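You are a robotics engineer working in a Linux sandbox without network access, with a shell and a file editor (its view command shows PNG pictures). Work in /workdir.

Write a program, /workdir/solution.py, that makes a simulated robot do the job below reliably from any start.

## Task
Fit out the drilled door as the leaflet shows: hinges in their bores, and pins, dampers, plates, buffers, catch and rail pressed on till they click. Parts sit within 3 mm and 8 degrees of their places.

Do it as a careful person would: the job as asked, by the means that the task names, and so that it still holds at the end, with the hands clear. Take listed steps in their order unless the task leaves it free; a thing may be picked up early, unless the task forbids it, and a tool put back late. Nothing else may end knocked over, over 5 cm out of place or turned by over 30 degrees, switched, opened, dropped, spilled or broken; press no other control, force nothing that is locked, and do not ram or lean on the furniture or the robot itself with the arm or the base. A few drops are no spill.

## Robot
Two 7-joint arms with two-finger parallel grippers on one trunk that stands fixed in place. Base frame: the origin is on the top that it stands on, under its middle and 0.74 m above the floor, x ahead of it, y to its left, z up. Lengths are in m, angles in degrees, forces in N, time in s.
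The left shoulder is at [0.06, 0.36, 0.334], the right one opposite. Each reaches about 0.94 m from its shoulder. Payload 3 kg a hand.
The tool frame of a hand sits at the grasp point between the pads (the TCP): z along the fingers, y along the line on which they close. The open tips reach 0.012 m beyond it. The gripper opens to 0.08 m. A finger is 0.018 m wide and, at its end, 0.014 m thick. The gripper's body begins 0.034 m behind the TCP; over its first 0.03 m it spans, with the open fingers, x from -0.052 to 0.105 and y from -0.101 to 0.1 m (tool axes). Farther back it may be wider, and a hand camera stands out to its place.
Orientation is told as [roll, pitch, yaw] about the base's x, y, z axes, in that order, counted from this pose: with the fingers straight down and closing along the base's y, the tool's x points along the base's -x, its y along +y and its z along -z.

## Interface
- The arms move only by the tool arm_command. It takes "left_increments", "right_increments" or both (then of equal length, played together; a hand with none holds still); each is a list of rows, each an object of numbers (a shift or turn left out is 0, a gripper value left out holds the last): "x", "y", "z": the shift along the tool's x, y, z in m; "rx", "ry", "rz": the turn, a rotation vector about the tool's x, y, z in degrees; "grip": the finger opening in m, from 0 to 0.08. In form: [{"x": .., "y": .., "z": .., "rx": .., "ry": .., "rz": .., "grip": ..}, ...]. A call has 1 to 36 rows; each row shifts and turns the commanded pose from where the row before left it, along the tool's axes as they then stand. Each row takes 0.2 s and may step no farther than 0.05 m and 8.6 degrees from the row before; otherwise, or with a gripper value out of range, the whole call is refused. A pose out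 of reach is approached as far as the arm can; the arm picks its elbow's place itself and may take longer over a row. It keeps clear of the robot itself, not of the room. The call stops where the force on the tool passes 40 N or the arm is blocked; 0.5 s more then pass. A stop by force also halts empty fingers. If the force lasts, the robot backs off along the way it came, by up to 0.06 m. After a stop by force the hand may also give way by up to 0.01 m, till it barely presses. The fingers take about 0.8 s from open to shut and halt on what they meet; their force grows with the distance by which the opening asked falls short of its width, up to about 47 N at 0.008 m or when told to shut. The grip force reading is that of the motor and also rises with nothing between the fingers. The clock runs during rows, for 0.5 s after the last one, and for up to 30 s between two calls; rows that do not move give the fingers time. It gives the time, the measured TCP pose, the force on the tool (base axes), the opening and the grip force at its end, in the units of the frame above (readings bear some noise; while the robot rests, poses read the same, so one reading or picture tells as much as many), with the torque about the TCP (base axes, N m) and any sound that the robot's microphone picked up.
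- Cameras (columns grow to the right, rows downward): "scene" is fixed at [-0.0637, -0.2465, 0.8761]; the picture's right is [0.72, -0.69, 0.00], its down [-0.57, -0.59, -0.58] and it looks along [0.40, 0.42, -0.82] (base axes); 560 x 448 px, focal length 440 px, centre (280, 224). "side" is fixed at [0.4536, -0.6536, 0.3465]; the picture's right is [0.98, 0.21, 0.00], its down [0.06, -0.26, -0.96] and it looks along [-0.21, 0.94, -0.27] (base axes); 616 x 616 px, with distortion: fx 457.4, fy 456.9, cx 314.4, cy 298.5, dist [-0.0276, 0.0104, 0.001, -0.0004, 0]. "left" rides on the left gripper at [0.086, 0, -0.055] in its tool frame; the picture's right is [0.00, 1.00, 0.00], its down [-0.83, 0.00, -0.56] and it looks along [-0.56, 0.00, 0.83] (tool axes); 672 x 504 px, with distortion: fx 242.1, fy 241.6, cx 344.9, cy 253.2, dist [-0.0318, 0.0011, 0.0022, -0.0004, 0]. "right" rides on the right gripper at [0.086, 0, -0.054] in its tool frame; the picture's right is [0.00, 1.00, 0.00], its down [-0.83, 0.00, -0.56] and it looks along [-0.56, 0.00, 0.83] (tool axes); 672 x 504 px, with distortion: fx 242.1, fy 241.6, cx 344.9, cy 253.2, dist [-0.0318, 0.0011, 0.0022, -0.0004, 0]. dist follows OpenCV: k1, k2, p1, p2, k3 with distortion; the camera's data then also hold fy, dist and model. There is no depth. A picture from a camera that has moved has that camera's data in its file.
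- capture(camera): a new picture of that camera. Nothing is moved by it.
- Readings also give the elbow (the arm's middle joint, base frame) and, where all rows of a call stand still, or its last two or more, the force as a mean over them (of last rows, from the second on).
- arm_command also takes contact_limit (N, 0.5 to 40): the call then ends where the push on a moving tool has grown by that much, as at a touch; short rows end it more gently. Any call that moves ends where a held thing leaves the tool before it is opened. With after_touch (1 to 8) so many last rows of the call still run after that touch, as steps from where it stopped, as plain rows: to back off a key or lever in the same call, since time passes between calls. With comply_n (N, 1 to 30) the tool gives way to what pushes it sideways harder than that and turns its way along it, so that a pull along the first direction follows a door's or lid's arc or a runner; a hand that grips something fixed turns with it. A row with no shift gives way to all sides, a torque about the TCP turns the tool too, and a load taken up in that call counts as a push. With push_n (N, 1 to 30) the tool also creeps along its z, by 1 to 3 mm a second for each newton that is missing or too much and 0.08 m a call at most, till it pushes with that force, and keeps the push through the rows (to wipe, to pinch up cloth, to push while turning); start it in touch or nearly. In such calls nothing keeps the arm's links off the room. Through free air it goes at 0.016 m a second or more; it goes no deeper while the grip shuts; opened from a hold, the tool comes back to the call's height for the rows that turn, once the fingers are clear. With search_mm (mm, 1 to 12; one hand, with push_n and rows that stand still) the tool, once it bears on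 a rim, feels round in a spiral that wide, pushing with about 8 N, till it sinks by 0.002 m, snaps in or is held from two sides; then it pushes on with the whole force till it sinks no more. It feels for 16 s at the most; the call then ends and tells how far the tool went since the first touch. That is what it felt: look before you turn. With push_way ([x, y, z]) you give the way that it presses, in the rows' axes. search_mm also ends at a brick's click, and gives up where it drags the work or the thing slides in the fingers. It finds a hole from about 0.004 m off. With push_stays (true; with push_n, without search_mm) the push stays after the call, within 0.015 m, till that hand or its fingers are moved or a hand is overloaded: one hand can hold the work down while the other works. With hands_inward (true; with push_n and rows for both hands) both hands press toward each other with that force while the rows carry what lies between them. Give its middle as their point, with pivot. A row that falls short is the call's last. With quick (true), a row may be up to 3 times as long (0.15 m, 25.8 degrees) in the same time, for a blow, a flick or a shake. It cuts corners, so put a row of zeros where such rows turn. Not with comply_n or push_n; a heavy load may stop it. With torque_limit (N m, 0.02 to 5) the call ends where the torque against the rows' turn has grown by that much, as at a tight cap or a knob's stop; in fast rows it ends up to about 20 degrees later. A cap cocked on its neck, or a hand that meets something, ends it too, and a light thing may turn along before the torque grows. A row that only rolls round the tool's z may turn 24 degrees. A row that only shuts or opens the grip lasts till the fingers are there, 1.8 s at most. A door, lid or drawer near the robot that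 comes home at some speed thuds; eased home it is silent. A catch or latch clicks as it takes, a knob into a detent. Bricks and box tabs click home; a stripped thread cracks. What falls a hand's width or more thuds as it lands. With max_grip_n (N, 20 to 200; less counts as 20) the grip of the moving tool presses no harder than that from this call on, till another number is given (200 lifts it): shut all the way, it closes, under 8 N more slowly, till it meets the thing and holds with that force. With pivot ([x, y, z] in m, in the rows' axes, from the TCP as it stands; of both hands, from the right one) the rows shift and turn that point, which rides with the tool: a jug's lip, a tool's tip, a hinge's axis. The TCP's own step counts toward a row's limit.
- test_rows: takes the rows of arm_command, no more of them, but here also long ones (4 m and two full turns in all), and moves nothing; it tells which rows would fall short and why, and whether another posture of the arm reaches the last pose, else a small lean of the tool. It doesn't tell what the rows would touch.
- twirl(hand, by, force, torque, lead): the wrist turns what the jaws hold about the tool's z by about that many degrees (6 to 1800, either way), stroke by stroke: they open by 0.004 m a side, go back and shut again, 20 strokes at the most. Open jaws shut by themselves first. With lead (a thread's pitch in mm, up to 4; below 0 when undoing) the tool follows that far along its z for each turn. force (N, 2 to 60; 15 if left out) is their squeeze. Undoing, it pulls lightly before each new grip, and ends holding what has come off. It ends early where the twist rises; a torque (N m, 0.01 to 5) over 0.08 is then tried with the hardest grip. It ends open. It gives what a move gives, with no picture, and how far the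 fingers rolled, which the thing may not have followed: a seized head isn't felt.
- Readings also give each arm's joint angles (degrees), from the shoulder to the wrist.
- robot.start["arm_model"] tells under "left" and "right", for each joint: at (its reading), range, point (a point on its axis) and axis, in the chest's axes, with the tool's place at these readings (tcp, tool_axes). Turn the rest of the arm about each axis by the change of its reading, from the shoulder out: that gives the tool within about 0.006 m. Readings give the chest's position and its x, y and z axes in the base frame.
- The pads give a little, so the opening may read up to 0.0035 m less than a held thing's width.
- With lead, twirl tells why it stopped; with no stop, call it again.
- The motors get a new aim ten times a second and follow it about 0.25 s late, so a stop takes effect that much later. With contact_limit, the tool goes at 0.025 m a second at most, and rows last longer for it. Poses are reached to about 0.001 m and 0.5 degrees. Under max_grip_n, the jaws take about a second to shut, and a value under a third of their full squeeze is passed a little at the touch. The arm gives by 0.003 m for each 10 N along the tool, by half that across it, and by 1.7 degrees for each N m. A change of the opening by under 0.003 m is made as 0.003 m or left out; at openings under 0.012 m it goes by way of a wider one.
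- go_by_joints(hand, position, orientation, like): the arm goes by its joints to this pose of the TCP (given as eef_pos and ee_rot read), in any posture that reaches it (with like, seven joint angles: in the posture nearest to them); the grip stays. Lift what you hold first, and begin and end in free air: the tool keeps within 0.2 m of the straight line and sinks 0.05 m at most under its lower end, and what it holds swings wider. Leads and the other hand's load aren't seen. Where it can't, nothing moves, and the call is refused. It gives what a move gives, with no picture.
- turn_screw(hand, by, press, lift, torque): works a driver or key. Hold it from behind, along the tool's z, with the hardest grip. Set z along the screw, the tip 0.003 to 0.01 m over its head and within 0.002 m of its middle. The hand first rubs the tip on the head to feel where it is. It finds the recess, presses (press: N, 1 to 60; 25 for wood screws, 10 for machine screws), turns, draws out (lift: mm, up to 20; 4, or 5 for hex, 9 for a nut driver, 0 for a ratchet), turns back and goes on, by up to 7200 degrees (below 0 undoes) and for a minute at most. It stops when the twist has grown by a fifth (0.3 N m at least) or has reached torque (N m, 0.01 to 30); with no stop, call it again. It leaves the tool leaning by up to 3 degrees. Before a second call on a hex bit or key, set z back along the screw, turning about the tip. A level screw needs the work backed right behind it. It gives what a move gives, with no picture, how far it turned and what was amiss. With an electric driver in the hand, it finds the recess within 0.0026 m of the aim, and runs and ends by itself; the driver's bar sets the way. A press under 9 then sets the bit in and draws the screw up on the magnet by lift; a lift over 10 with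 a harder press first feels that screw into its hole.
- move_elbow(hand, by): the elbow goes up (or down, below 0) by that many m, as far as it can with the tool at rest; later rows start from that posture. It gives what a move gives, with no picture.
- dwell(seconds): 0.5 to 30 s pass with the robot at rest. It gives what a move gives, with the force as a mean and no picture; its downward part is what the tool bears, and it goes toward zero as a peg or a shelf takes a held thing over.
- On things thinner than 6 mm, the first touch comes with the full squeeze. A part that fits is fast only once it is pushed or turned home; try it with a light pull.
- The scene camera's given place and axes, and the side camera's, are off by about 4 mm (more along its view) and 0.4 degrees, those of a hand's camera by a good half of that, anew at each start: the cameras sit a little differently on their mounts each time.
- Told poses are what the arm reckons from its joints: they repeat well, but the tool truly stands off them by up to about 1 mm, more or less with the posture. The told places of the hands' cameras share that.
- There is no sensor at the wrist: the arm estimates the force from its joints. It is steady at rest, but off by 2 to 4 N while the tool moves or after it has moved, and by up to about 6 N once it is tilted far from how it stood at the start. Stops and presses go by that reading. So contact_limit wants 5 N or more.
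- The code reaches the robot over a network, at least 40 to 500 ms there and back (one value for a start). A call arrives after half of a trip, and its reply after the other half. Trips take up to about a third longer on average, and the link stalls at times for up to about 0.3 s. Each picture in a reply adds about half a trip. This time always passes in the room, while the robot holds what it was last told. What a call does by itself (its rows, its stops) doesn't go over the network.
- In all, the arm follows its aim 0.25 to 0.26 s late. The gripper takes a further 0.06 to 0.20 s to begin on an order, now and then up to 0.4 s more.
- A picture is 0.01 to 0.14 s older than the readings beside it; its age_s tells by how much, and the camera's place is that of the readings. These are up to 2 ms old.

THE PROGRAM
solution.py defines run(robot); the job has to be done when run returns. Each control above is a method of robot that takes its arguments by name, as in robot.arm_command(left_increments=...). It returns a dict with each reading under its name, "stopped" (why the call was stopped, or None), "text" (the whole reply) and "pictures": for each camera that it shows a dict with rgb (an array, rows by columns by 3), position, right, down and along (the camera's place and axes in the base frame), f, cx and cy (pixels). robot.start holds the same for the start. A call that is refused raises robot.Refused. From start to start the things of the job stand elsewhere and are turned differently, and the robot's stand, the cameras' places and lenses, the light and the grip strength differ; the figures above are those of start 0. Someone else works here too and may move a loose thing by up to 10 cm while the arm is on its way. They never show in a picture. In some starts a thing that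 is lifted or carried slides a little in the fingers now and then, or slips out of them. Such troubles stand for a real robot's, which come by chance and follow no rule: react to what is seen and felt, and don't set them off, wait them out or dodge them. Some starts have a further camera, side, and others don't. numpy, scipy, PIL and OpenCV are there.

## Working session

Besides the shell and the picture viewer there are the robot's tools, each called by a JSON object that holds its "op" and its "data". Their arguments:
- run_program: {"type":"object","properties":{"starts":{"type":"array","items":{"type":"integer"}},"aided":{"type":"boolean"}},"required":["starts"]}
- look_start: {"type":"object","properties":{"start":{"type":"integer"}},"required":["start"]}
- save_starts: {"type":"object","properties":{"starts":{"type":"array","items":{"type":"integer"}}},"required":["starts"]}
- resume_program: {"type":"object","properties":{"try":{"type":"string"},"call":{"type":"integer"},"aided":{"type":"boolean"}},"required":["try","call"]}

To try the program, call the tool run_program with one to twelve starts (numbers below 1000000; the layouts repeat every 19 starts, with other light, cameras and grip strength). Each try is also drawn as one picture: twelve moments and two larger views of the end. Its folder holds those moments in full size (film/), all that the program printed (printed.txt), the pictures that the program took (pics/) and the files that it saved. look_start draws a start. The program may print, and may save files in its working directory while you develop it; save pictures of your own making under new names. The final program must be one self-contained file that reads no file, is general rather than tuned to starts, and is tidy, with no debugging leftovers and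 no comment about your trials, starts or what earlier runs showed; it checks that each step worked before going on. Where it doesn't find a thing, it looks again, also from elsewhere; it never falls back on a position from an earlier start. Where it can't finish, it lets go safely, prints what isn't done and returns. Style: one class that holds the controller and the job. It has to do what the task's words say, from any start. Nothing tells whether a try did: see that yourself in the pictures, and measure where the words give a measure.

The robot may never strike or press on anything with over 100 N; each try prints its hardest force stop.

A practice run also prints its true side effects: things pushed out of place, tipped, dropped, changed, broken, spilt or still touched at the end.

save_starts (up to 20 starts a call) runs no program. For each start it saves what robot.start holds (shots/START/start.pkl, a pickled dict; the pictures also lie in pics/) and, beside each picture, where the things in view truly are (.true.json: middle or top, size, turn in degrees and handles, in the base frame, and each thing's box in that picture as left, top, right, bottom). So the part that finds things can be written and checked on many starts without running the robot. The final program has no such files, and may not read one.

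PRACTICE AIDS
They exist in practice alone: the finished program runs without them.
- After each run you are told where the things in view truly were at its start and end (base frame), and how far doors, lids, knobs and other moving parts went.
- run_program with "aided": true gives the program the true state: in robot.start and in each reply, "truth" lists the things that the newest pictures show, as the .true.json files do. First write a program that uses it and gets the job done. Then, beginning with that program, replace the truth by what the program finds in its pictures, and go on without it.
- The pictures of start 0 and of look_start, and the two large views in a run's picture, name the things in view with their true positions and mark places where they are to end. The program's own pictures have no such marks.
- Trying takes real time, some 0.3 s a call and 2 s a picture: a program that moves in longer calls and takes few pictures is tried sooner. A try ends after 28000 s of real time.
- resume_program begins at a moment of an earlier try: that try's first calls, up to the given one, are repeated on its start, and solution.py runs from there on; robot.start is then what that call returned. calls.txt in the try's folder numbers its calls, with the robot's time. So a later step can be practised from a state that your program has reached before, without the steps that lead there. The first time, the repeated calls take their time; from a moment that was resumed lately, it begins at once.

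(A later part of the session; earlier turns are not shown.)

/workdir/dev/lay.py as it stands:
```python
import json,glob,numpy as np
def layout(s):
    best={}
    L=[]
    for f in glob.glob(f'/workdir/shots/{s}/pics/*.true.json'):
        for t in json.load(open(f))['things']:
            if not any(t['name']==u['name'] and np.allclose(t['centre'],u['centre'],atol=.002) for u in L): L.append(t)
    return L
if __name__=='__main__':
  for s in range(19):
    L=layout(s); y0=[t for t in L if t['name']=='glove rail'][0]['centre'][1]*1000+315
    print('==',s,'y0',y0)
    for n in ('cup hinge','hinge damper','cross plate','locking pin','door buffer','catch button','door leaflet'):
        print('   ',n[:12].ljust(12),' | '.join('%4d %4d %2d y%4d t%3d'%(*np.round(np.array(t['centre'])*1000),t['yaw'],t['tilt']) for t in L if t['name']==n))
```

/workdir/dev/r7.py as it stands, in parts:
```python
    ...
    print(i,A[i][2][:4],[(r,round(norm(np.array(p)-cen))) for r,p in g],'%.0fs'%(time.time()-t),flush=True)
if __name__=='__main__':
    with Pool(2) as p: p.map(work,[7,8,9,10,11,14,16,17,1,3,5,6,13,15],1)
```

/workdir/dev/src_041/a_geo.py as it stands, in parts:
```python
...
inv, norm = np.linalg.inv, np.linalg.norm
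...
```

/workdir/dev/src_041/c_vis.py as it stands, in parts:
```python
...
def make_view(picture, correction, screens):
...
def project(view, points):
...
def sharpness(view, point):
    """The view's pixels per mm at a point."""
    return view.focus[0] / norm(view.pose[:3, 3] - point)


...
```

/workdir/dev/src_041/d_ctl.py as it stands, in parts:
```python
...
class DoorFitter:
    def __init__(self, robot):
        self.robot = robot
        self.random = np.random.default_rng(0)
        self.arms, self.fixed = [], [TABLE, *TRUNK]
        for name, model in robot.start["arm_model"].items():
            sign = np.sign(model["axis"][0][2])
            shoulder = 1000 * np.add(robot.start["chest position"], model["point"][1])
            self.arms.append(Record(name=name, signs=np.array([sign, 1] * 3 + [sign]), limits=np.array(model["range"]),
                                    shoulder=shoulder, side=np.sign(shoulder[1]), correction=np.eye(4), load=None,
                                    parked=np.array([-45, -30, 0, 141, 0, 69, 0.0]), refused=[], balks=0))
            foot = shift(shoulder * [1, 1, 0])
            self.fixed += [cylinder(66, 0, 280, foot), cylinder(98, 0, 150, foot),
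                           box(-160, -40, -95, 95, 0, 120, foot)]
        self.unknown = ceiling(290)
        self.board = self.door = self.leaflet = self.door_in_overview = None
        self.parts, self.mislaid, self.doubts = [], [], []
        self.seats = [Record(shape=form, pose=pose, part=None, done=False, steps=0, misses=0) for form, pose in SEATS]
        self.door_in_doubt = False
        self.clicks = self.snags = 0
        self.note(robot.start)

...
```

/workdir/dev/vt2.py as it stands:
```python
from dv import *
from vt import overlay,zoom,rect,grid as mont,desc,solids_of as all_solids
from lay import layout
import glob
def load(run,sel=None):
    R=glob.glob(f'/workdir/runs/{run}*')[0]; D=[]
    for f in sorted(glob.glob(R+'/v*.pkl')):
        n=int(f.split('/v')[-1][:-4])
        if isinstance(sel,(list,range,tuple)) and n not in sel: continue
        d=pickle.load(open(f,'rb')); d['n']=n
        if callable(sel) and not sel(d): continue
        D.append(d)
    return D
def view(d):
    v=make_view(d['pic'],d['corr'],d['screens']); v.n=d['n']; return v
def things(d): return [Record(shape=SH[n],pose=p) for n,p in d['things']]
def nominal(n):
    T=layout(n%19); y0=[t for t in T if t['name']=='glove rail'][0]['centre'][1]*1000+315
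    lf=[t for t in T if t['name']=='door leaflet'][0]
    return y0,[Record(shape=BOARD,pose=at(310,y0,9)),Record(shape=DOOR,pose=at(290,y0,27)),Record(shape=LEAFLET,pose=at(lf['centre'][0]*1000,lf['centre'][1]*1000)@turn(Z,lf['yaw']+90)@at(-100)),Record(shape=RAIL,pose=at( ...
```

{"op": "run_program", "data": {"starts": [1000,1001,1002,1003,1004,1005,1006,1007,1008,1009,1010,1011]}}

```text
start 1000: the program ran to its end; ended at 1634 s after 836 calls; force stops 0; side effects: none; picture: runs/042_start1000/film.png
truly, at the start (base frame, m): cup hinge middle [0.322, 0.498, 0.038], turned 146.0 degrees; cup hinge middle [0.322, 0.373, 0.044], turned -5.0 degrees; hinge damper middle [0.495, 0.428, 0.011], turned 93.0 degrees; cross plate middle [0.236, 0.34, 0.021], turned -90.0 degrees; hinge damper middle [0.487, 0.513, 0.011], turned -8.0 degrees; cross plate middle [0.409, 0.365, 0.021], turned 23.0 degrees; locking pin middle [0.159, -0.173, 0.015], turned 21.0 degrees; locking pin middle [0.201, -0.175, 0.015], turned 36.0 degrees; door buffer middle [0.158, -0.269, 0.016], turned 58.0 degrees; door buffer middle [0.481, -0.221, 0.01], turned 34.0 degrees; catch button middle [0.478, -0.176, 0.011], turned -46.0 degrees; glove rail middle [0.31, -0.22, 0.04], turned 0.0 degrees; door leaflet middle [0.576, 0.093, 0.133], turned -89.0 degrees; drilled door middle [0.29, 0.095, 0.018], turned -90.0 degrees; green kit board middle [0.31, 0.095, 0.013], turned -90.0 degrees
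truly, at the end (base frame, m): cup hinge middle [0.378, -0.01, 0.05], turned -90.0 degrees; cup hinge middle [0.381, 0.2, 0.05], turned -90.0 degrees; hinge damper middle [0.381, -0.01, 0.048], turned -90.0 degrees; cross plate middle [0.389, -0.01, 0.071], turned -90.0 degrees; hinge damper middle [0.383, 0.2, 0.048], turned -90.0 degrees; cross plate middle [0.392, 0.2, 0.071], turned -90.0 degrees; locking pin middle [0.373, 0.176, 0.029], turned 52.0 degrees; locking pin middle [0.372, -0.034, 0.028], turned 40.0 degrees; locking pin middle [0.372, 0.014, 0.028], turned -39.0 degrees; door buffer middle [0.2, -0.059, 0.028], turned 97.0 degrees; catch button middle [0.203, 0.096, 0.026], turned 88.0 degrees; glove rail middle [0.266, 0.095, 0.042], turned -90.0 degrees; chopstick middle [0.176, -0.67, 0.002], turned -90.0 degrees; chopstick middle [0.16, -0.67, 0.002], turned -90.0 degrees; spoon middle [0.12, -0.669, 0.003], turned -90.0 degrees
truly, parts that move: brown pizza box right front ear turns from 90 (shut) to 0 (open) degrees: -0 at the start, -0 to -0 on the way, -0 at the end
Trying again: no place to look from
The door is fitted out.

start 1001: the program ran to its end; ended at 1748 s after 864 calls; force stops 0; side effects: none; picture: runs/042_start1001/film.png
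truly, at the start (base frame, m): cup hinge middle [0.188, 0.564, 0.044], turned -162.0 degrees; cup hinge middle [0.325, 0.445, 0.044], turned -90.0 degrees; hinge damper middle [0.366, 0.508, 0.02], turned -76.0 degrees; cross plate middle [0.236, 0.44, 0.021], turned -90.0 degrees; hinge damper middle [0.473, 0.504, 0.017], turned -104.0 degrees; cross plate middle [0.485, 0.618, 0.012], turned 167.0 degrees; locking pin middle [0.348, -0.018, 0.015], turned -82.0 degrees; locking pin middle [0.063, 0.068, 0.006], turned -69.0 degrees; locking pin middle [0.287, -0.045, 0.024], turned -90.0 degrees; locking pin middle [0.349, -0.078, 0.015], turned 154.0 degrees; door buffer middle [0.441, 0.114, 0.016], turned 131.0 degrees; door buffer middle [0.405, -0.084, 0.016], turned 82.0 degrees; catch button middle [0.148, -0.143, 0.011], turned 52.0 degrees; glove rail middle [0.31, -0.12, 0.04], turned 0.0 degrees; door leaflet middle [0.565, 0.195, 0.133], turned -90.0 degrees; green kit board middle [0.31, 0.195, 0.013], turned -90.0 degrees
truly, at the end (base frame, m): cup hinge middle [0.38, 0.088, 0.05], turned -90.0 degrees; cup hinge middle [0.382, 0.298, 0.05], turned -91.0 degrees; hinge damper middle [0.384, 0.298, 0.048], turned -91.0 degrees; cross plate middle [0.39, 0.088, 0.071], turned -89.0 degrees; hinge damper middle [0.382, 0.088, 0.048], turned -90.0 degrees; cross plate middle [0.393, 0.298, 0.071], turned -90.0 degrees; locking pin middle [0.374, 0.113, 0.028], turned -85.0 degrees; locking pin middle [0.374, 0.323, 0.028], turned -74.0 degrees; locking pin middle [0.374, 0.065, 0.028], turned -30.0 degrees; locking pin middle [0.374, 0.275, 0.029], turned 114.0 degrees; door buffer middle [0.203, 0.349, 0.028], turned -178.0 degrees; door buffer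 middle [0.202, 0.039, 0.028], turned 53.0 degrees; catch button middle [0.204, 0.194, 0.026], turned -8.0 degrees; glove rail middle [0.267, 0.194, 0.042], turned -90.0 degrees; chopstick middle [0.176, -0.57, 0.002], turned -90.0 degrees; chopstick middle [0.16, -0.57, 0.002], turned -90.0 degrees
Trying again: the pin has been moved
Trying again: no place to look from
The door is fitted out.

start 1002: the program ran to its end; ended at 1680 s after 959 calls; force stops 0; side effects: none; picture: runs/042_start1002/film.png
truly, at the start (base frame, m): cup hinge middle [0.298, 0.512, 0.016], turned 60.0 degrees; cup hinge middle [0.34, 0.35, 0.044], turned -116.0 degrees; hinge damper middle [0.287, 0.423, 0.02], turned 66.0 degrees; cross plate middle [0.236, 0.34, 0.021], turned -90.0 degrees; hinge damper middle [0.274, 0.487, 0.016], turned -157.0 degrees; cross plate middle [0.461, 0.378, 0.021], turned -87.0 degrees; locking pin middle [0.273, -0.174, 0.015], turned -9.0 degrees; locking pin middle [0.302, -0.174, 0.015], turned 150.0 degrees; locking pin middle [0.24, -0.184, 0.015], turned 126.0 degrees; locking pin middle [0.33, -0.17, 0.015], turned 93.0 degrees; door buffer middle [0.443, -0.118, 0.016], turned -154.0 degrees; door buffer middle [0.343, -0.262, 0.016], turned -171.0 degrees; catch button middle [0.2, -0.281, 0.02], turned 34.0 degrees; glove rail middle [0.31, -0.22, 0.04], turned 0.0 degrees; door leaflet middle [0.573, 0.072, 0.133], turned -88.0 degrees; drilled door middle [0.29, 0.095, 0.018], turned -90.0 degrees
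truly, at the end (base frame, m): cup hinge middle [0.379, -0.011, 0.05], turned -91.0 degrees; cup hinge middle [0.379, 0.199, 0.05], turned -90.0 degrees; hinge damper middle [0.381, 0.199, 0.048], turned -90.0 degrees; cross plate middle [0.39, 0.199, 0.071], turned -89.0 degrees; hinge damper middle [0.381, -0.011, 0.048], turned -90.0 degrees; cross plate middle [0.389, -0.011, 0.071], turned -91.0 degrees; locking pin middle [0.372, 0.175, 0.028], turned 62.0 degrees; locking pin middle [0.372, 0.013, 0.028], turned -101.0 degrees; locking pin middle [0.372, 0.223, 0.028], turned -104.0 degrees; locking pin middle [0.372, -0.035, 0.028], turned -9.0 degrees; door buffer middle [0.201, -0.061, 0.028], turned 31.0 degrees; door buffer middle [0.201, 0.249, 0.028], turned 94.0 degrees; catch button middle [0.203, 0.094, 0.026], turned -86.0 degrees; glove rail middle [0.266, 0.094, 0.042], turned -90.0 degrees; chopstick middle [0.176, -0.67, 0.002], turned -90.0 degrees; chopstick middle [0.16, -0.67, 0.002], turned -90.0 degrees
Trying again: the hinge has been moved
Trying again: the hinge is not where it was
Trying again: no plate within reach
The door is fitted out.

start 1003: the program ran to its end; ended at 2092 s after 1009 calls; force stops 0; side effects: none; picture: runs/042_start1003/film.png
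truly, at the start (base frame, m): cup hinge middle [0.385, 0.535, 0.035], turned -35.0 degrees; cup hinge middle [0.325, 0.345, 0.044], turned -90.0 degrees; hinge damper middle [0.149, 0.449, 0.018], turned -48.0 degrees; cross plate middle [0.222, 0.383, 0.021], turned 121.0 degrees; hinge damper middle [0.505, 0.361, 0.011], turned 107.0 degrees; cross plate middle [0.245, 0.476, 0.021], turned -137.0 degrees; locking pin middle [0.224, -0.172, 0.015], turned 127.0 degrees; locking pin middle [0.292, -0.174, 0.015], turned 170.0 degrees; locking pin middle [0.287, -0.145, 0.024], turned -90.0 degrees; locking pin middle [0.343, -0.19, 0.015], turned 101.0 degrees; door buffer middle [0.508, -0.152, 0.007], turned 42.0 degrees; door buffer middle [0.425, -0.042, 0.016], turned 124.0 degrees; catch button middle [0.261, -0.278, 0.02], turned -55.0 degrees; glove rail middle [0.31, -0.22, 0.04], turned 0.0 degrees; door leaflet middle [0.583, 0.097, 0.133], turned -90.0 degrees
truly, at the end (base frame, m): cup hinge middle [0.379, -0.011, 0.05], turned -90.0 degrees; cup hinge middle [0.38, 0.2, 0.05], turned -90.0 degrees; hinge damper middle [0.382, -0.011, 0.048], turned -90.0 degrees; cross plate middle [0.39, -0.011, 0.071], turned -90.0 degrees; hinge damper middle [0.382, 0.2, 0.048], turned -90.0 degrees; cross plate middle [0.39, 0.2, 0.071], turned -90.0 degrees; locking pin middle [0.373, 0.223, 0.028], turned -68.0 degrees; locking pin middle [0.373, -0.035, 0.028], turned 136.0 degrees; locking pin middle [0.373, 0.013, 0.028], turned 61.0 degrees; locking pin middle [0.373, 0.175, 0.028], turned 83.0 degrees; door buffer middle [0.201, -0.061, 0.028], turned 99.0 degrees; door buffer middle [0.201, 0.249, 0.028], turned 130.0 degrees; catch button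 middle [0.203, 0.094, 0.026], turned 169.0 degrees; glove rail middle [0.266, 0.094, 0.042], turned -90.0 degrees; chopstick middle [0.176, -0.67, 0.002], turned -90.0 degrees; chopstick middle [0.16, -0.67, 0.002], turned -90.0 degrees
Trying again: the pin has slipped away
Trying again: no damper within reach
The door is fitted out.

start 1004: the program ran to its end; ended at 3583 s after 1212 calls; force stops 0; side effects: none; picture: runs/042_start1004/film.png
truly, at the start (base frame, m): cup hinge middle [0.528, 0.485, 0.016], turned -74.0 degrees; cup hinge middle [0.325, 0.345, 0.044], turned -90.0 degrees; hinge damper middle [0.402, 0.337, 0.02], turned -108.0 degrees; cross plate middle [0.236, 0.34, 0.021], turned -90.0 degrees; hinge damper middle [0.203, 0.464, 0.02], turned -97.0 degrees; cross plate middle [0.264, 0.449, 0.021], turned 127.0 degrees; locking pin middle [0.195, -0.145, 0.024], turned -90.0 degrees; locking pin middle [0.332, -0.118, 0.015], turned 6.0 degrees; locking pin middle [0.287, -0.145, 0.024], turned -90.0 degrees; locking pin middle [0.196, -0.184, 0.015], turned 36.0 degrees; door buffer middle [0.21, -0.311, 0.007], turned -51.0 degrees; door buffer middle [0.338, -0.28, 0.016], turned 127.0 degrees; catch button middle [0.127, -0.249, 0.011], turned 18.0 degrees; glove rail middle [0.31, -0.22, 0.04], turned 0.0 degrees; door leaflet middle [0.577, 0.106, 0.133], turned -92.0 degrees; drilled door middle [0.29, 0.095, 0.018], turned -90.0 degrees
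truly, at the end (base frame, m): cup hinge middle [0.453, 0.335, 0.025], turned -95.0 degrees; cup hinge middle [0.379, 0.2, 0.05], turned -89.0 degrees; hinge damper middle [0.398, 0.34, 0.02], turned -97.0 degrees; cross plate middle [0.236, 0.34, 0.021], turned -90.0 degrees; hinge damper middle [0.203, 0.464, 0.02], turned -97.0 degrees; cross plate middle [0.264, 0.449, 0.021], turned 127.0 degrees; locking pin middle [0.195, -0.145, 0.024], turned -90.0 degrees; locking pin middle [0.332, -0.117, 0.015], turned 95.0 degrees; locking pin middle [0.287, -0.145, 0.024], turned -90.0 degrees; locking pin middle [0.195, -0.183, 0.015], turned 125.0 degrees; door buffer middle [0.21, -0.311, 0.007], turned -51.0 degrees; door buffer middle [0.34, -0.278, 0.016], turned 46.0 degrees; glove rail middle [0.31, -0.22, 0.04], turned 0.0 degrees; chopstick middle [0.176, -0.67, 0.002], turned -90.0 degrees; chopstick middle [0.16, -0.67, 0.002], turned -90.0 degrees; spoon middle [0.12, -0.669, 0.003], turned -90.0 degrees
Trying again: the hinge has slipped away
Trying again: no hinge within reach
Trying again: no hinge within reach
Trying again: no hinge within reach
Trying again: no hinge within reach
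Trying again: no hinge within reach
Trying again: no hinge within reach
Trying again: no hinge within reach
Trying again: no hinge within reach
Trying again: no hinge within reach
Trying again: no hinge within reach
Trying again: no hinge within reach
Trying again: no hinge within reach
Trying again: no hinge within reach
Trying again: no hinge within reach
Trying again: no hinge within reach
Trying again: no hinge within reach
Trying again: no hinge within reach
Trying again: no hinge within reach
Trying again: no hinge within reach
Trying again: no hinge within reach
Trying again: no hinge within reach
Trying again: no hinge within reach
Trying again: no hinge within reach
Trying again: no hinge within reach
Trying again: no hinge within reach
Trying again: no hinge within reach
Trying again: no hinge within reach
Trying again: no hinge within reach
Stopped: the hinge cannot be brought home
Not fitted: hinge, pin, pin, pin, pin, damper, damper, plate, plate, buffer, buffer, catch, rail

start 1005: the program ran to its end; ended at 2316 s after 1149 calls; force stops 0; side effects: none; picture: runs/042_start1005/film.png
truly, at the start (base frame, m): cup hinge middle [0.52, 0.372, 0.035], turned -180.0 degrees; cup hinge middle [0.347, 0.378, 0.044], turned 91.0 degrees; hinge damper middle [0.298, 0.519, 0.011], turned -164.0 degrees; cross plate middle [0.236, 0.34, 0.021], turned -90.0 degrees; hinge damper middle [0.219, 0.501, 0.011], turned -151.0 degrees; cross plate middle [0.147, 0.486, 0.01], turned 32.0 degrees; locking pin middle [0.345, -0.109, 0.015], turned 117.0 degrees; locking pin middle [0.206, -0.178, 0.015], turned 38.0 degrees; locking pin middle [0.242, -0.18, 0.015], turned 105.0 degrees; locking pin middle [0.131, -0.189, 0.006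], turned 32.0 degrees; door buffer middle [0.346, -0.314, 0.007], turned 165.0 degrees; door buffer middle [0.297, -0.318, 0.007], turned 31.0 degrees; catch button middle [0.231, -0.291, 0.011], turned -132.0 degrees; glove rail middle [0.31, -0.22, 0.04], turned 0.0 degrees; door leaflet middle [0.565, 0.095, 0.133], turned -90.0 degrees; green kit board middle [0.31, 0.095, 0.013], turned -90.0 degrees
truly, at the end (base frame, m): cup hinge middle [0.38, -0.01, 0.05], turned -91.0 degrees; cup hinge middle [0.379, 0.199, 0.05], turned -89.0 degrees; hinge damper middle [0.382, 0.2, 0.048], turned -90.0 degrees; cross plate middle [0.39, 0.2, 0.071], turned -88.0 degrees; hinge damper middle [0.383, -0.011, 0.048], turned -90.0 degrees; cross plate middle [0.391, -0.011, 0.071], turned -91.0 degrees; locking pin middle [0.373, -0.034, 0.028], turned -43.0 degrees; locking pin middle [0.373, 0.176, 0.029], turned 122.0 degrees; locking pin middle [0.373, 0.014, 0.028], turned -107.0 degrees; locking pin middle [0.373, 0.224, 0.028], turned 68.0 degrees; door buffer middle [0.201, -0.06, 0.028], turned 140.0 degrees; door buffer middle [0.201, 0.25, 0.028], turned 120.0 degrees; catch button middle [0.203, 0.095, 0.026], turned 93.0 degrees; glove rail middle [0.266, 0.095, 0.042], turned -90.0 degrees; chopstick middle [0.176, -0.67, 0.002], turned -90.0 degrees; chopstick middle [0.16, -0.67, 0.002], turned -90.0 degrees
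Trying again: the pin has been moved
Trying again: the pin has slipped away
Trying again: the pin is not where it was
Trying again: the plate is not seen between the fingers
Trying again: the buffer has slipped away
Trying again: no free way for the right arm
Trying again: the buffer has slipped away
The door is fitted out.

start 1006: the program ran to its end; ended at 1830 s after 886 calls; force stops 0; side effects: none; picture: runs/042_start1006/film.png
truly, at the start (base frame, m): cup hinge middle [0.511, 0.43, 0.035], turned 27.0 degrees; cup hinge middle [0.336, 0.374, 0.044], turned 82.0 degrees; hinge damper middle [0.311, 0.487, 0.016], turned -170.0 degrees; cross plate middle [0.236, 0.34, 0.021], turned -90.0 degrees; hinge damper middle [0.349, 0.537, 0.011], turned 80.0 degrees; cross plate middle [0.209, 0.432, 0.021], turned -52.0 degrees; locking pin middle [0.187, -0.175, 0.015], turned -164.0 degrees; locking pin middle [0.226, -0.182, 0.015], turned 164.0 degrees; locking pin middle [0.259, -0.191, 0.015], turned -140.0 degrees; locking pin middle [0.336, -0.17, 0.015], turned 118.0 degrees; door buffer middle [0.281, -0.286, 0.016], turned -31.0 degrees; door buffer middle [0.329, -0.296, 0.007], turned -86.0 degrees; catch button middle [0.429, -0.239, 0.02], turned -27.0 degrees; glove rail middle [0.31, -0.22, 0.04], turned 0.0 degrees; door leaflet middle [0.577, 0.104, 0.133], turned -89.0 degrees; drilled door middle [0.29, 0.095, 0.018], turned -90.0 degrees
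truly, at the end (base frame, m): cup hinge middle [0.378, -0.009, 0.05], turned -90.0 degrees; cup hinge middle [0.379, 0.201, 0.05], turned -90.0 degrees; hinge damper middle [0.381, -0.009, 0.048], turned -90.0 degrees; cross plate middle [0.389, -0.009, 0.071], turned -90.0 degrees; hinge damper middle [0.382, 0.201, 0.048], turned -90.0 degrees; cross plate middle [0.39, 0.201, 0.071], turned -90.0 degrees; locking pin middle [0.372, 0.015, 0.028], turned -114.0 degrees; locking pin middle [0.372, -0.033, 0.028], turned 38.0 degrees; locking pin middle [0.373, 0.225, 0.028], turned -109.0 degrees; locking pin middle [0.373, 0.177, 0.028], turned 134.0 degrees; door buffer middle [0.201, 0.251, 0.028], turned -172.0 degrees; door buffer middle [0.2, -0.059, 0.028], turned -173.0 degrees; catch button middle [0.203, 0.096, 0.026], turned 17.0 degrees; glove rail middle [0.266, 0.096, 0.042], turned -90.0 degrees; chopstick middle [0.176, -0.67, 0.002], turned -90.0 degrees; chopstick middle [0.16, -0.67, 0.002], turned -90.0 degrees
The door is fitted out.

start 1007: the program ran to its end; ended at 1655 s after 925 calls; force stops 1, the hardest at 41 N; side effects: none; picture: runs/042_start1007/film.png
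truly, at the start (base frame, m): cup hinge middle [0.205, 0.635, 0.016], turned 27.0 degrees; cup hinge middle [0.325, 0.445, 0.044], turned -90.0 degrees; hinge damper middle [0.451, 0.583, 0.018], turned -39.0 degrees; cross plate middle [0.236, 0.44, 0.021], turned -90.0 degrees; hinge damper middle [0.433, 0.322, 0.02], turned 163.0 degrees; cross plate middle [0.13, 0.549, 0.01], turned 106.0 degrees; locking pin middle [0.231, -0.09, 0.015], turned 60.0 degrees; locking pin middle [0.34, -0.014, 0.015], turned 76.0 degrees; locking pin middle [0.287, -0.045, 0.024], turned -90.0 degrees; locking pin middle [0.295, -0.093, 0.015], turned 136.0 degrees; door buffer middle [0.307, -0.149, 0.016], turned 79.0 degrees; door buffer middle [0.492, -0.085, 0.007], turned -121.0 degrees; catch button middle [0.271, -0.171, 0.02], turned -100.0 degrees; glove rail middle [0.31, -0.12, 0.04], turned 0.0 degrees; door leaflet middle [0.565, 0.195, 0.133], turned -90.0 degrees; green kit board middle [0.31, 0.195, 0.013], turned -90.0 degrees
truly, at the end (base frame, m): cup hinge middle [0.38, 0.091, 0.05], turned -90.0 degrees; cup hinge middle [0.379, 0.301, 0.05], turned -90.0 degrees; hinge damper middle [0.381, 0.301, 0.048], turned -90.0 degrees; cross plate middle [0.389, 0.301, 0.071], turned -90.0 degrees; hinge damper middle [0.382, 0.091, 0.048], turned -90.0 degrees; cross plate middle [0.391, 0.091, 0.071], turned -90.0 degrees; locking pin middle [0.373, 0.067, 0.028], turned 114.0 degrees; locking pin middle [0.373, 0.325, 0.028], turned -149.0 degrees; locking pin middle [0.373, 0.277, 0.028], turned 106.0 degrees; locking pin middle [0.373, 0.115, 0.028], turned -86.0 degrees; door buffer middle [0.201, 0.041, 0.028], turned 44.0 degrees; door buffer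 middle [0.201, 0.351, 0.028], turned 175.0 degrees; catch button middle [0.203, 0.196, 0.026], turned 141.0 degrees; glove rail middle [0.266, 0.196, 0.042], turned -90.0 degrees; chopstick middle [0.176, -0.57, 0.002], turned -90.0 degrees; chopstick middle [0.16, -0.57, 0.002], turned -90.0 degrees
Trying again: the pin has been moved
Trying again: the plate does not click
The door is fitted out.

start 1008: the program ran to its end; ended at 1728 s after 913 calls; force stops 0; side effects: none; picture: runs/042_start1008/film.png
truly, at the start (base frame, m): cup hinge middle [0.406, 0.508, 0.044], turned 116.0 degrees; cup hinge middle [0.325, 0.445, 0.044], turned -90.0 degrees; hinge damper middle [0.309, 0.544, 0.02], turned 105.0 degrees; cross plate middle [0.236, 0.44, 0.021], turned -90.0 degrees; hinge damper middle [0.378, 0.643, 0.011], turned 23.0 degrees; cross plate middle [0.115, 0.614, 0.012], turned 144.0 degrees; locking pin middle [0.195, -0.045, 0.024], turned -90.0 degrees; locking pin middle [0.204, -0.079, 0.015], turned 32.0 degrees; locking pin middle [0.262, -0.087, 0.015], turned 22.0 degrees; locking pin middle [0.321, -0.009, 0.015], turned 60.0 degrees; door buffer middle [0.438, 0.003, 0.016], turned 154.0 degrees; door buffer middle [0.256, -0.156, 0.016], turned 67.0 degrees; catch button middle [0.101, -0.179, 0.009], turned 95.0 degrees; glove rail middle [0.31, -0.12, 0.04], turned 0.0 degrees; door leaflet middle [0.579, 0.187, 0.133], turned -92.0 degrees; green kit board middle [0.31, 0.195, 0.013], turned -90.0 degrees
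truly, at the end (base frame, m): cup hinge middle [0.379, 0.3, 0.05], turned -90.0 degrees; cup hinge middle [0.379, 0.09, 0.05], turned -90.0 degrees; hinge damper middle [0.382, 0.09, 0.048], turned -90.0 degrees; cross plate middle [0.39, 0.09, 0.071], turned -91.0 degrees; hinge damper middle [0.382, 0.3, 0.048], turned -89.0 degrees; cross plate middle [0.39, 0.3, 0.071], turned -90.0 degrees; locking pin middle [0.373, 0.066, 0.028], turned -149.0 degrees; locking pin middle [0.373, 0.114, 0.028], turned -58.0 degrees; locking pin middle [0.373, 0.276, 0.029], turned 94.0 degrees; locking pin middle [0.372, 0.324, 0.028], turned -51.0 degrees; door buffer middle [0.202, 0.04, 0.028], turned 145.0 degrees; door buffer middle [0.201, 0.35, 0.028], turned 120.0 degrees; catch button middle [0.203, 0.195, 0.026], turned 63.0 degrees; glove rail middle [0.266, 0.195, 0.042], turned -90.0 degrees; chopstick middle [0.176, -0.57, 0.002], turned -90.0 degrees; chopstick middle [0.16, -0.57, 0.002], turned -90.0 degrees
Trying again: no place to look from
Trying again: no free way for the left arm
Trying again: no place to look from
The door is fitted out.

start 1009: the program ran to its end; ended at 2317 s after 1098 calls; force stops 0; side effects: none; picture: runs/042_start1009/film.png
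truly, at the start (base frame, m): cup hinge middle [0.484, 0.429, 0.035], turned 140.0 degrees; cup hinge middle [0.358, 0.231, 0.044], turned 98.0 degrees; hinge damper middle [0.346, 0.449, 0.011], turned 136.0 degrees; cross plate middle [0.242, 0.279, 0.021], turned 21.0 degrees; hinge damper middle [0.359, 0.365, 0.02], turned -141.0 degrees; cross plate middle [0.46, 0.281, 0.021], turned 61.0 degrees; locking pin middle [0.315, -0.28, 0.015], turned -91.0 degrees; locking pin middle [0.331, -0.215, 0.015], turned -92.0 degrees; locking pin middle [0.206, -0.287, 0.015], turned 167.0 degrees; locking pin middle [0.275, -0.292, 0.015], turned -118.0 degrees; door buffer middle [0.438, -0.047, 0.016], turned -105.0 degrees; door buffer middle [0.421, -0.286, 0.016], turned 166.0 degrees; catch button middle [0.332, -0.397, 0.011], turned 89.0 degrees; glove rail middle [0.31, -0.32, 0.04], turned 0.0 degrees; door leaflet middle [0.571, -0.014, 0.133], turned -90.0 degrees
truly, at the end (base frame, m): cup hinge middle [0.379, -0.109, 0.05], turned -90.0 degrees; cup hinge middle [0.378, 0.1, 0.05], turned -90.0 degrees; hinge damper middle [0.381, 0.1, 0.048], turned -90.0 degrees; cross plate middle [0.389, -0.109, 0.071], turned -91.0 degrees; hinge damper middle [0.381, -0.109, 0.048], turned -90.0 degrees; cross plate middle [0.389, 0.1, 0.071], turned -90.0 degrees; locking pin middle [0.372, 0.076, 0.028], turned 75.0 degrees; locking pin middle [0.372, 0.124, 0.028], turned -105.0 degrees; locking pin middle [0.372, -0.134, 0.028], turned 41.0 degrees; door buffer middle [0.2, -0.16, 0.028], turned -57.0 degrees; door buffer middle [0.2, 0.15, 0.028], turned 21.0 degrees; catch button middle [0.202, -0.005, 0.026], turned 153.0 degrees; glove rail middle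 [0.265, -0.005, 0.042], turned 90.0 degrees; chopstick middle [0.176, -0.77, 0.002], turned -90.0 degrees; chopstick middle [0.16, -0.77, 0.002], turned -90.0 degrees
Trying again: the hinge has slipped away
Trying again: the hinge has slipped away
Trying again: the pin has been moved
Trying again: the pin is not where it was
Trying again: the plate has slipped away
Trying again: the rail has slipped away
Trying again: the rail has slipped away
The door is fitted out.

start 1010: the program ran to its end; ended at 1342 s after 814 calls; force stops 0; side effects: none; picture: runs/042_start1010/film.png
truly, at the start (base frame, m): cup hinge middle [0.305, 0.364, 0.035], turned 69.0 degrees; cup hinge middle [0.325, 0.145, 0.044], turned -90.0 degrees; hinge damper middle [0.503, 0.346, 0.011], turned -67.0 degrees; cross plate middle [0.236, 0.14, 0.021], turned -90.0 degrees; hinge damper middle [0.411, 0.218, 0.02], turned 32.0 degrees; cross plate middle [0.221, 0.245, 0.021], turned -166.0 degrees; locking pin middle [0.352, -0.313, 0.015], turned -83.0 degrees; locking pin middle [0.321, -0.378, 0.015], turned -115.0 degrees; locking pin middle [0.207, -0.381, 0.015], turned 157.0 degrees; locking pin middle [0.333, -0.345, 0.024], turned -90.0 degrees; door buffer middle [0.487, -0.368, 0.007], turned -150.0 degrees; door buffer middle [0.289, -0.518, 0.01], turned 19.0 degrees; catch button middle [0.367, -0.494, 0.011], turned 9.0 degrees; glove rail middle [0.31, -0.42, 0.04], turned 0.0 degrees; door leaflet middle [0.581, -0.099, 0.133], turned -91.0 degrees; drilled door middle [0.29, -0.105, 0.018], turned -90.0 degrees
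truly, at the end (base frame, m): cup hinge middle [0.38, -0.211, 0.05], turned -90.0 degrees; cup hinge middle [0.381, -0.001, 0.05], turned -90.0 degrees; hinge damper middle [0.383, -0.001, 0.048], turned -90.0 degrees; cross plate middle [0.392, -0.001, 0.071], turned -90.0 degrees; hinge damper middle [0.383, -0.211, 0.048], turned -90.0 degrees; cross plate middle [0.391, -0.211, 0.071], turned -90.0 degrees; locking pin middle [0.374, -0.235, 0.028], turned 70.0 degrees; locking pin middle [0.374, -0.025, 0.028], turned 79.0 degrees; locking pin middle [0.374, 0.023, 0.028], turned 96.0 degrees; locking pin middle [0.374, -0.187, 0.028], turned -4.0 degrees; door buffer middle [0.202, -0.261, 0.028], turned -121.0 degrees; door buffer middle [0.202, 0.049, 0.028], turned 148.0 degrees; catch button middle [0.204, -0.106, 0.026], turned 99.0 degrees; glove rail middle [0.267, -0.106, 0.042], turned 90.0 degrees
The door is fitted out.

start 1011: the program ran to its end; ended at 2006 s after 1000 calls; force stops 0; side effects: none; picture: runs/042_start1011/film.png
truly, at the start (base frame, m): cup hinge middle [0.43, 0.299, 0.044], turned -81.0 degrees; cup hinge middle [0.325, 0.295, 0.044], turned -90.0 degrees; hinge damper middle [0.44, 0.404, 0.02], turned -15.0 degrees; cross plate middle [0.25, 0.319, 0.021], turned -18.0 degrees; hinge damper middle [0.362, 0.48, 0.011], turned -127.0 degrees; cross plate middle [0.319, 0.426, 0.021], turned 159.0 degrees; locking pin middle [0.136, -0.248, 0.006], turned 93.0 degrees; locking pin middle [0.241, -0.195, 0.024], turned -90.0 degrees; locking pin middle [0.258, -0.229, 0.015], turned -118.0 degrees; locking pin middle [0.32, -0.242, 0.015], turned 14.0 degrees; door buffer middle [0.383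, -0.299, 0.016], turned -136.0 degrees; door buffer middle [0.273, -0.319, 0.016], turned -29.0 degrees; catch button middle [0.218, -0.314, 0.02], turned 174.0 degrees; glove rail middle [0.31, -0.27, 0.04], turned 0.0 degrees; door leaflet middle [0.583, 0.071, 0.133], turned -91.0 degrees; drilled door middle [0.29, 0.045, 0.018], turned -90.0 degrees
truly, at the end (base frame, m): cup hinge middle [0.379, -0.059, 0.05], turned -89.0 degrees; cup hinge middle [0.378, 0.151, 0.05], turned -89.0 degrees; hinge damper middle [0.381, -0.059, 0.048], turned -89.0 degrees; cross plate middle [0.389, 0.151, 0.071], turned -88.0 degrees; hinge damper middle [0.381, 0.151, 0.048], turned -89.0 degrees; cross plate middle [0.389, -0.059, 0.071], turned -90.0 degrees; locking pin middle [0.372, 0.174, 0.028], turned 159.0 degrees; locking pin middle [0.372, -0.084, 0.028], turned 60.0 degrees; locking pin middle [0.372, -0.036, 0.028], turned -78.0 degrees; locking pin middle [0.372, 0.126, 0.028], turned 172.0 degrees; door buffer middle [0.201, -0.11, 0.028], turned 152.0 degrees; door buffer middle [0.201, 0.2, 0.028], turned -90.0 degrees; catch button middle [0.203, 0.045, 0.026], turned 118.0 degrees; glove rail middle [0.266, 0.045, 0.042], turned -90.0 degrees; chopstick middle [0.176, -0.72, 0.002], turned -90.0 degrees; chopstick middle [0.16, -0.72, 0.002], turned -90.0 degrees
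Trying again: no free way for the left arm
Trying again: no place to look from
Trying again: the buffer has slipped away
Trying again: the buffer has slipped away
Trying again: no free way for the right arm
Trying again: no free way for the right arm
Trying again: the catch has slipped away
The door is fitted out.
```

```bash
cd /workdir/runs/042_start1004; ls; ls pics | wc -l; ls pics | sed -n '60,100p' | tr '\n' ' '; head -c 600 calls.txt; ls film; cmp /workdir/solution.py /workdir/dev/sol_042.py && echo same
```

```text
calls.txt
film
film.png
pics
printed.txt
solution.py
872
1005_right.png 1007_right.json 1007_right.png 100_left.json 100_left.png 1010_right.json 1010_right.png 1012_right.json 1012_right.png 1016_left.json 1016_left.png 1018_left.json 1018_left.png 1020_left.json 1020_left.png 1023_left.json 1023_left.png 1026_left.json 1026_left.png 1028_left.json 1028_left.png 102_left.json 102_left.png 1030_left.json 1030_left.png 1034_right.json 1034_right.png 1037_right.json 1037_right.png 1039_right.json 1039_right.png 1042_right.json 1042_right.png 1044_right.json 1044_right.png 1046_right.json 1046_right.png 1048_right.json 1048_right.png 1052_left.json 1052_left.png 1 1.7 s arm_command
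2 2.9 s arm_command
3 4.9 s go_by_joints
4 6.9 s go_by_joints
5 8.8 s go_by_joints
6 9.1 s capture
7 11.4 s go_by_joints
8 13.7 s go_by_joints
9 15.8 s go_by_joints
10 17.9 s go_by_joints
11 18.2 s capture
12 25.4 s go_by_joints
13 27.6 s go_by_joints
14 30.7 s go_by_joints
15 33.8 s go_by_joints
16 34.0 s capture
17 37.2 s go_by_joints
18 37.5 s capture
19 40.8 s go_by_joints
20 41.1 s capture
21 44.3 s go_by_joints
22 44.6 s capture
23 47.3 s go_by_joints
24 50.2 s go_by_joints
25 53.3 s go_by_joints
26 56.3 s go_by_joints
27 56.6 s capture
28 59.8 s go_by_joints
29 60.1 00_0s.png
01_56s.png
02_124s.png
03_289s.png
04_479s.png
05_784s.png
06_1135s.png
07_1400s.png
08_1740s.png
09_2423s.png
10_2978s.png
11_3583s.png
same
```

View /workdir/runs/042_start1004/film.png

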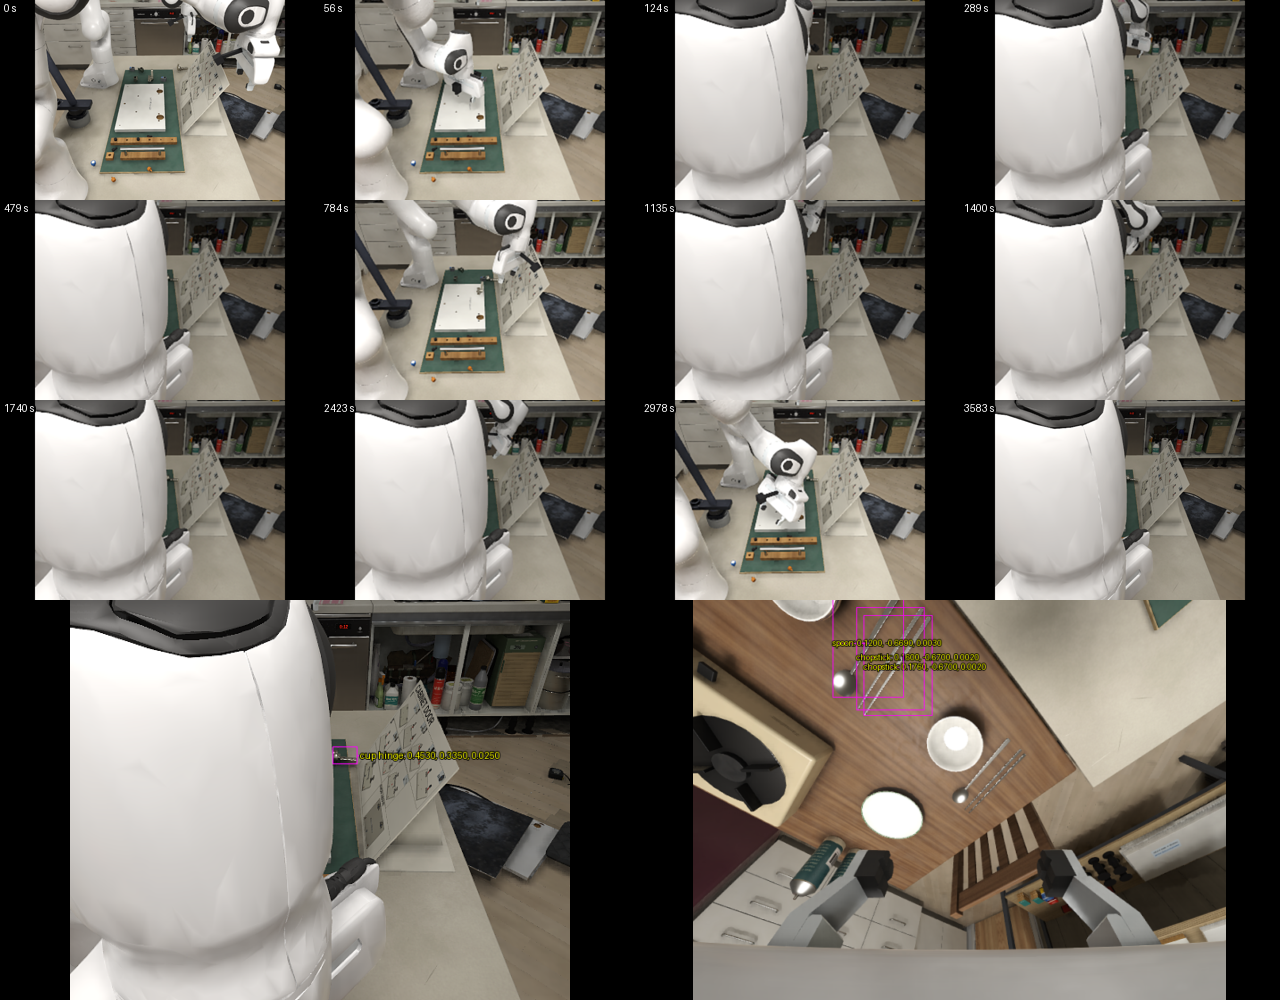

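```bash
cd /workdir/runs/042_start1004; cat pics/1016_left.json | head -c 900; echo; cd /workdir/dev; cat > u1.py <<'EOF'
from vt2 import *
import json
from PIL import Image
def upics(run):
    R='/workdir/runs/%s/pics/'%run; out=[]
    for f in glob.glob(R+'*.json'):
        b=f.split('/')[-1][:-5]; n,cam=b.split('_')[:2]
        if cam in('left','right'): out.append((int(n),cam,f))
    return sorted(out)
def uview(f,corr=np.eye(4)):
    d=json.load(open(f)); d['rgb']=np.array(Image.open(f[:-5]+'.png').convert('RGB'))
    return make_view(d,corr,np.zeros((0,4,4)))
def crops(run,pt,lo,hi,count=8,size=110,out='t.png',best=True):
    pt=np.array(pt,float); C=[]
    for n,cam,f in upics(run):
        if lo<=n<=hi:
            d=json.load(open(f)); o=np.array(d['position'])*1000; w=pt-o
            if w@d['along']>0.55*norm(w): C.append((norm(w) if best else -n,n,cam,f))
    ims=[]
    for _,n,cam,f in sorted(C):
        v=uview(f); p=project(v,pt[None])[0].astype(int)
        if not(20<p[0]<650 and 20<p[1]<480): continue
        h=int(size/2*sharpness(v,pt))
        im=np.pad(v.rgb.astype(np.uint8),((h,h),(h,h),(0,0)))[p[1]:p[1]+2*h,p[0]:p[0]+2*h]
        im=cv2.resize(im,(320,320),interpolation=cv2.INTER_CUBIC); cv2.putText(im,'%d%s'%(n,cam[0]),(4,18),0,.6,(255,255,0),2); ims.append(im)
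        if len(ims)==count: break
    return ims
def save(ims,out='t.png',w=4):
    while len(ims)%w: ims.append(ims[0]*0)
    cv2.imwrite(out,np.vstack([np.hstack(ims[i:i+w]) for i in range(0,len(ims),w)])[...,::-1])
if __name__=='__main__':
    save(crops('042_start1004',[440,335,22],200,500,8,150))
EOF
python3 u1.py; awk '{print $1,$2,$4}' /workdir/runs/042_start1004/calls.txt | sed -n '120,215p' | awk '{printf "%s:%s ",$1,substr($3,1,3)}'
```

```text
{"position": [0.3873, 0.3509, 0.2789], "right": [0.7805, 0.6187, -0.0903], "down": [0.6166, -0.7376, 0.2753], "along": [0.1037, -0.2706, -0.9571], "f": 242.1, "cx": 344.9, "cy": 253.2, "fy": 241.6, "dist": [-0.0318, 0.0011, 0.0022, -0.0004, 0], "model": "radial", "age_s": 0.032}
120:arm 121:arm 122:cap 123:arm 124:go_ 125:arm 126:arm 127:go_ 128:cap 129:go_ 130:go_ 131:cap 132:go_ 133:go_ 134:cap 135:go_ 136:go_ 137:cap 138:go_ 139:go_ 140:cap 141:go_ 142:go_ 143:cap 144:go_ 145:go_ 146:cap 147:go_ 148:cap 149:go_ 150:go_ 151:cap 152:go_ 153:go_ 154:go_ 155:cap 156:go_ 157:go_ 158:go_ 159:cap 160:go_ 161:go_ 162:go_ 163:go_ 164:cap 165:go_ 166:cap 167:go_ 168:cap 169:go_ 170:cap 171:go_ 172:go_ 173:cap 174:go_ 175:cap 176:go_ 177:cap 178:go_ 179:go_ 180:go_ 181:cap 182:go_ 183:cap 184:go_ 185:cap 186:go_ 187:go_ 188:cap 189:go_ 190:go_ 191:go_ 192:cap 193:go_ 194:go_ 195:cap 196:go_ 197:cap 198:go_ 199:go_ 200:cap 201:go_ 202:cap 203:go_ 204:cap 205:go_ 206:cap 207:go_ 208:go_ 209:cap 210:go_ 211:go_ 212:go_ 213:cap 214:go_ 215:go_ 
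```

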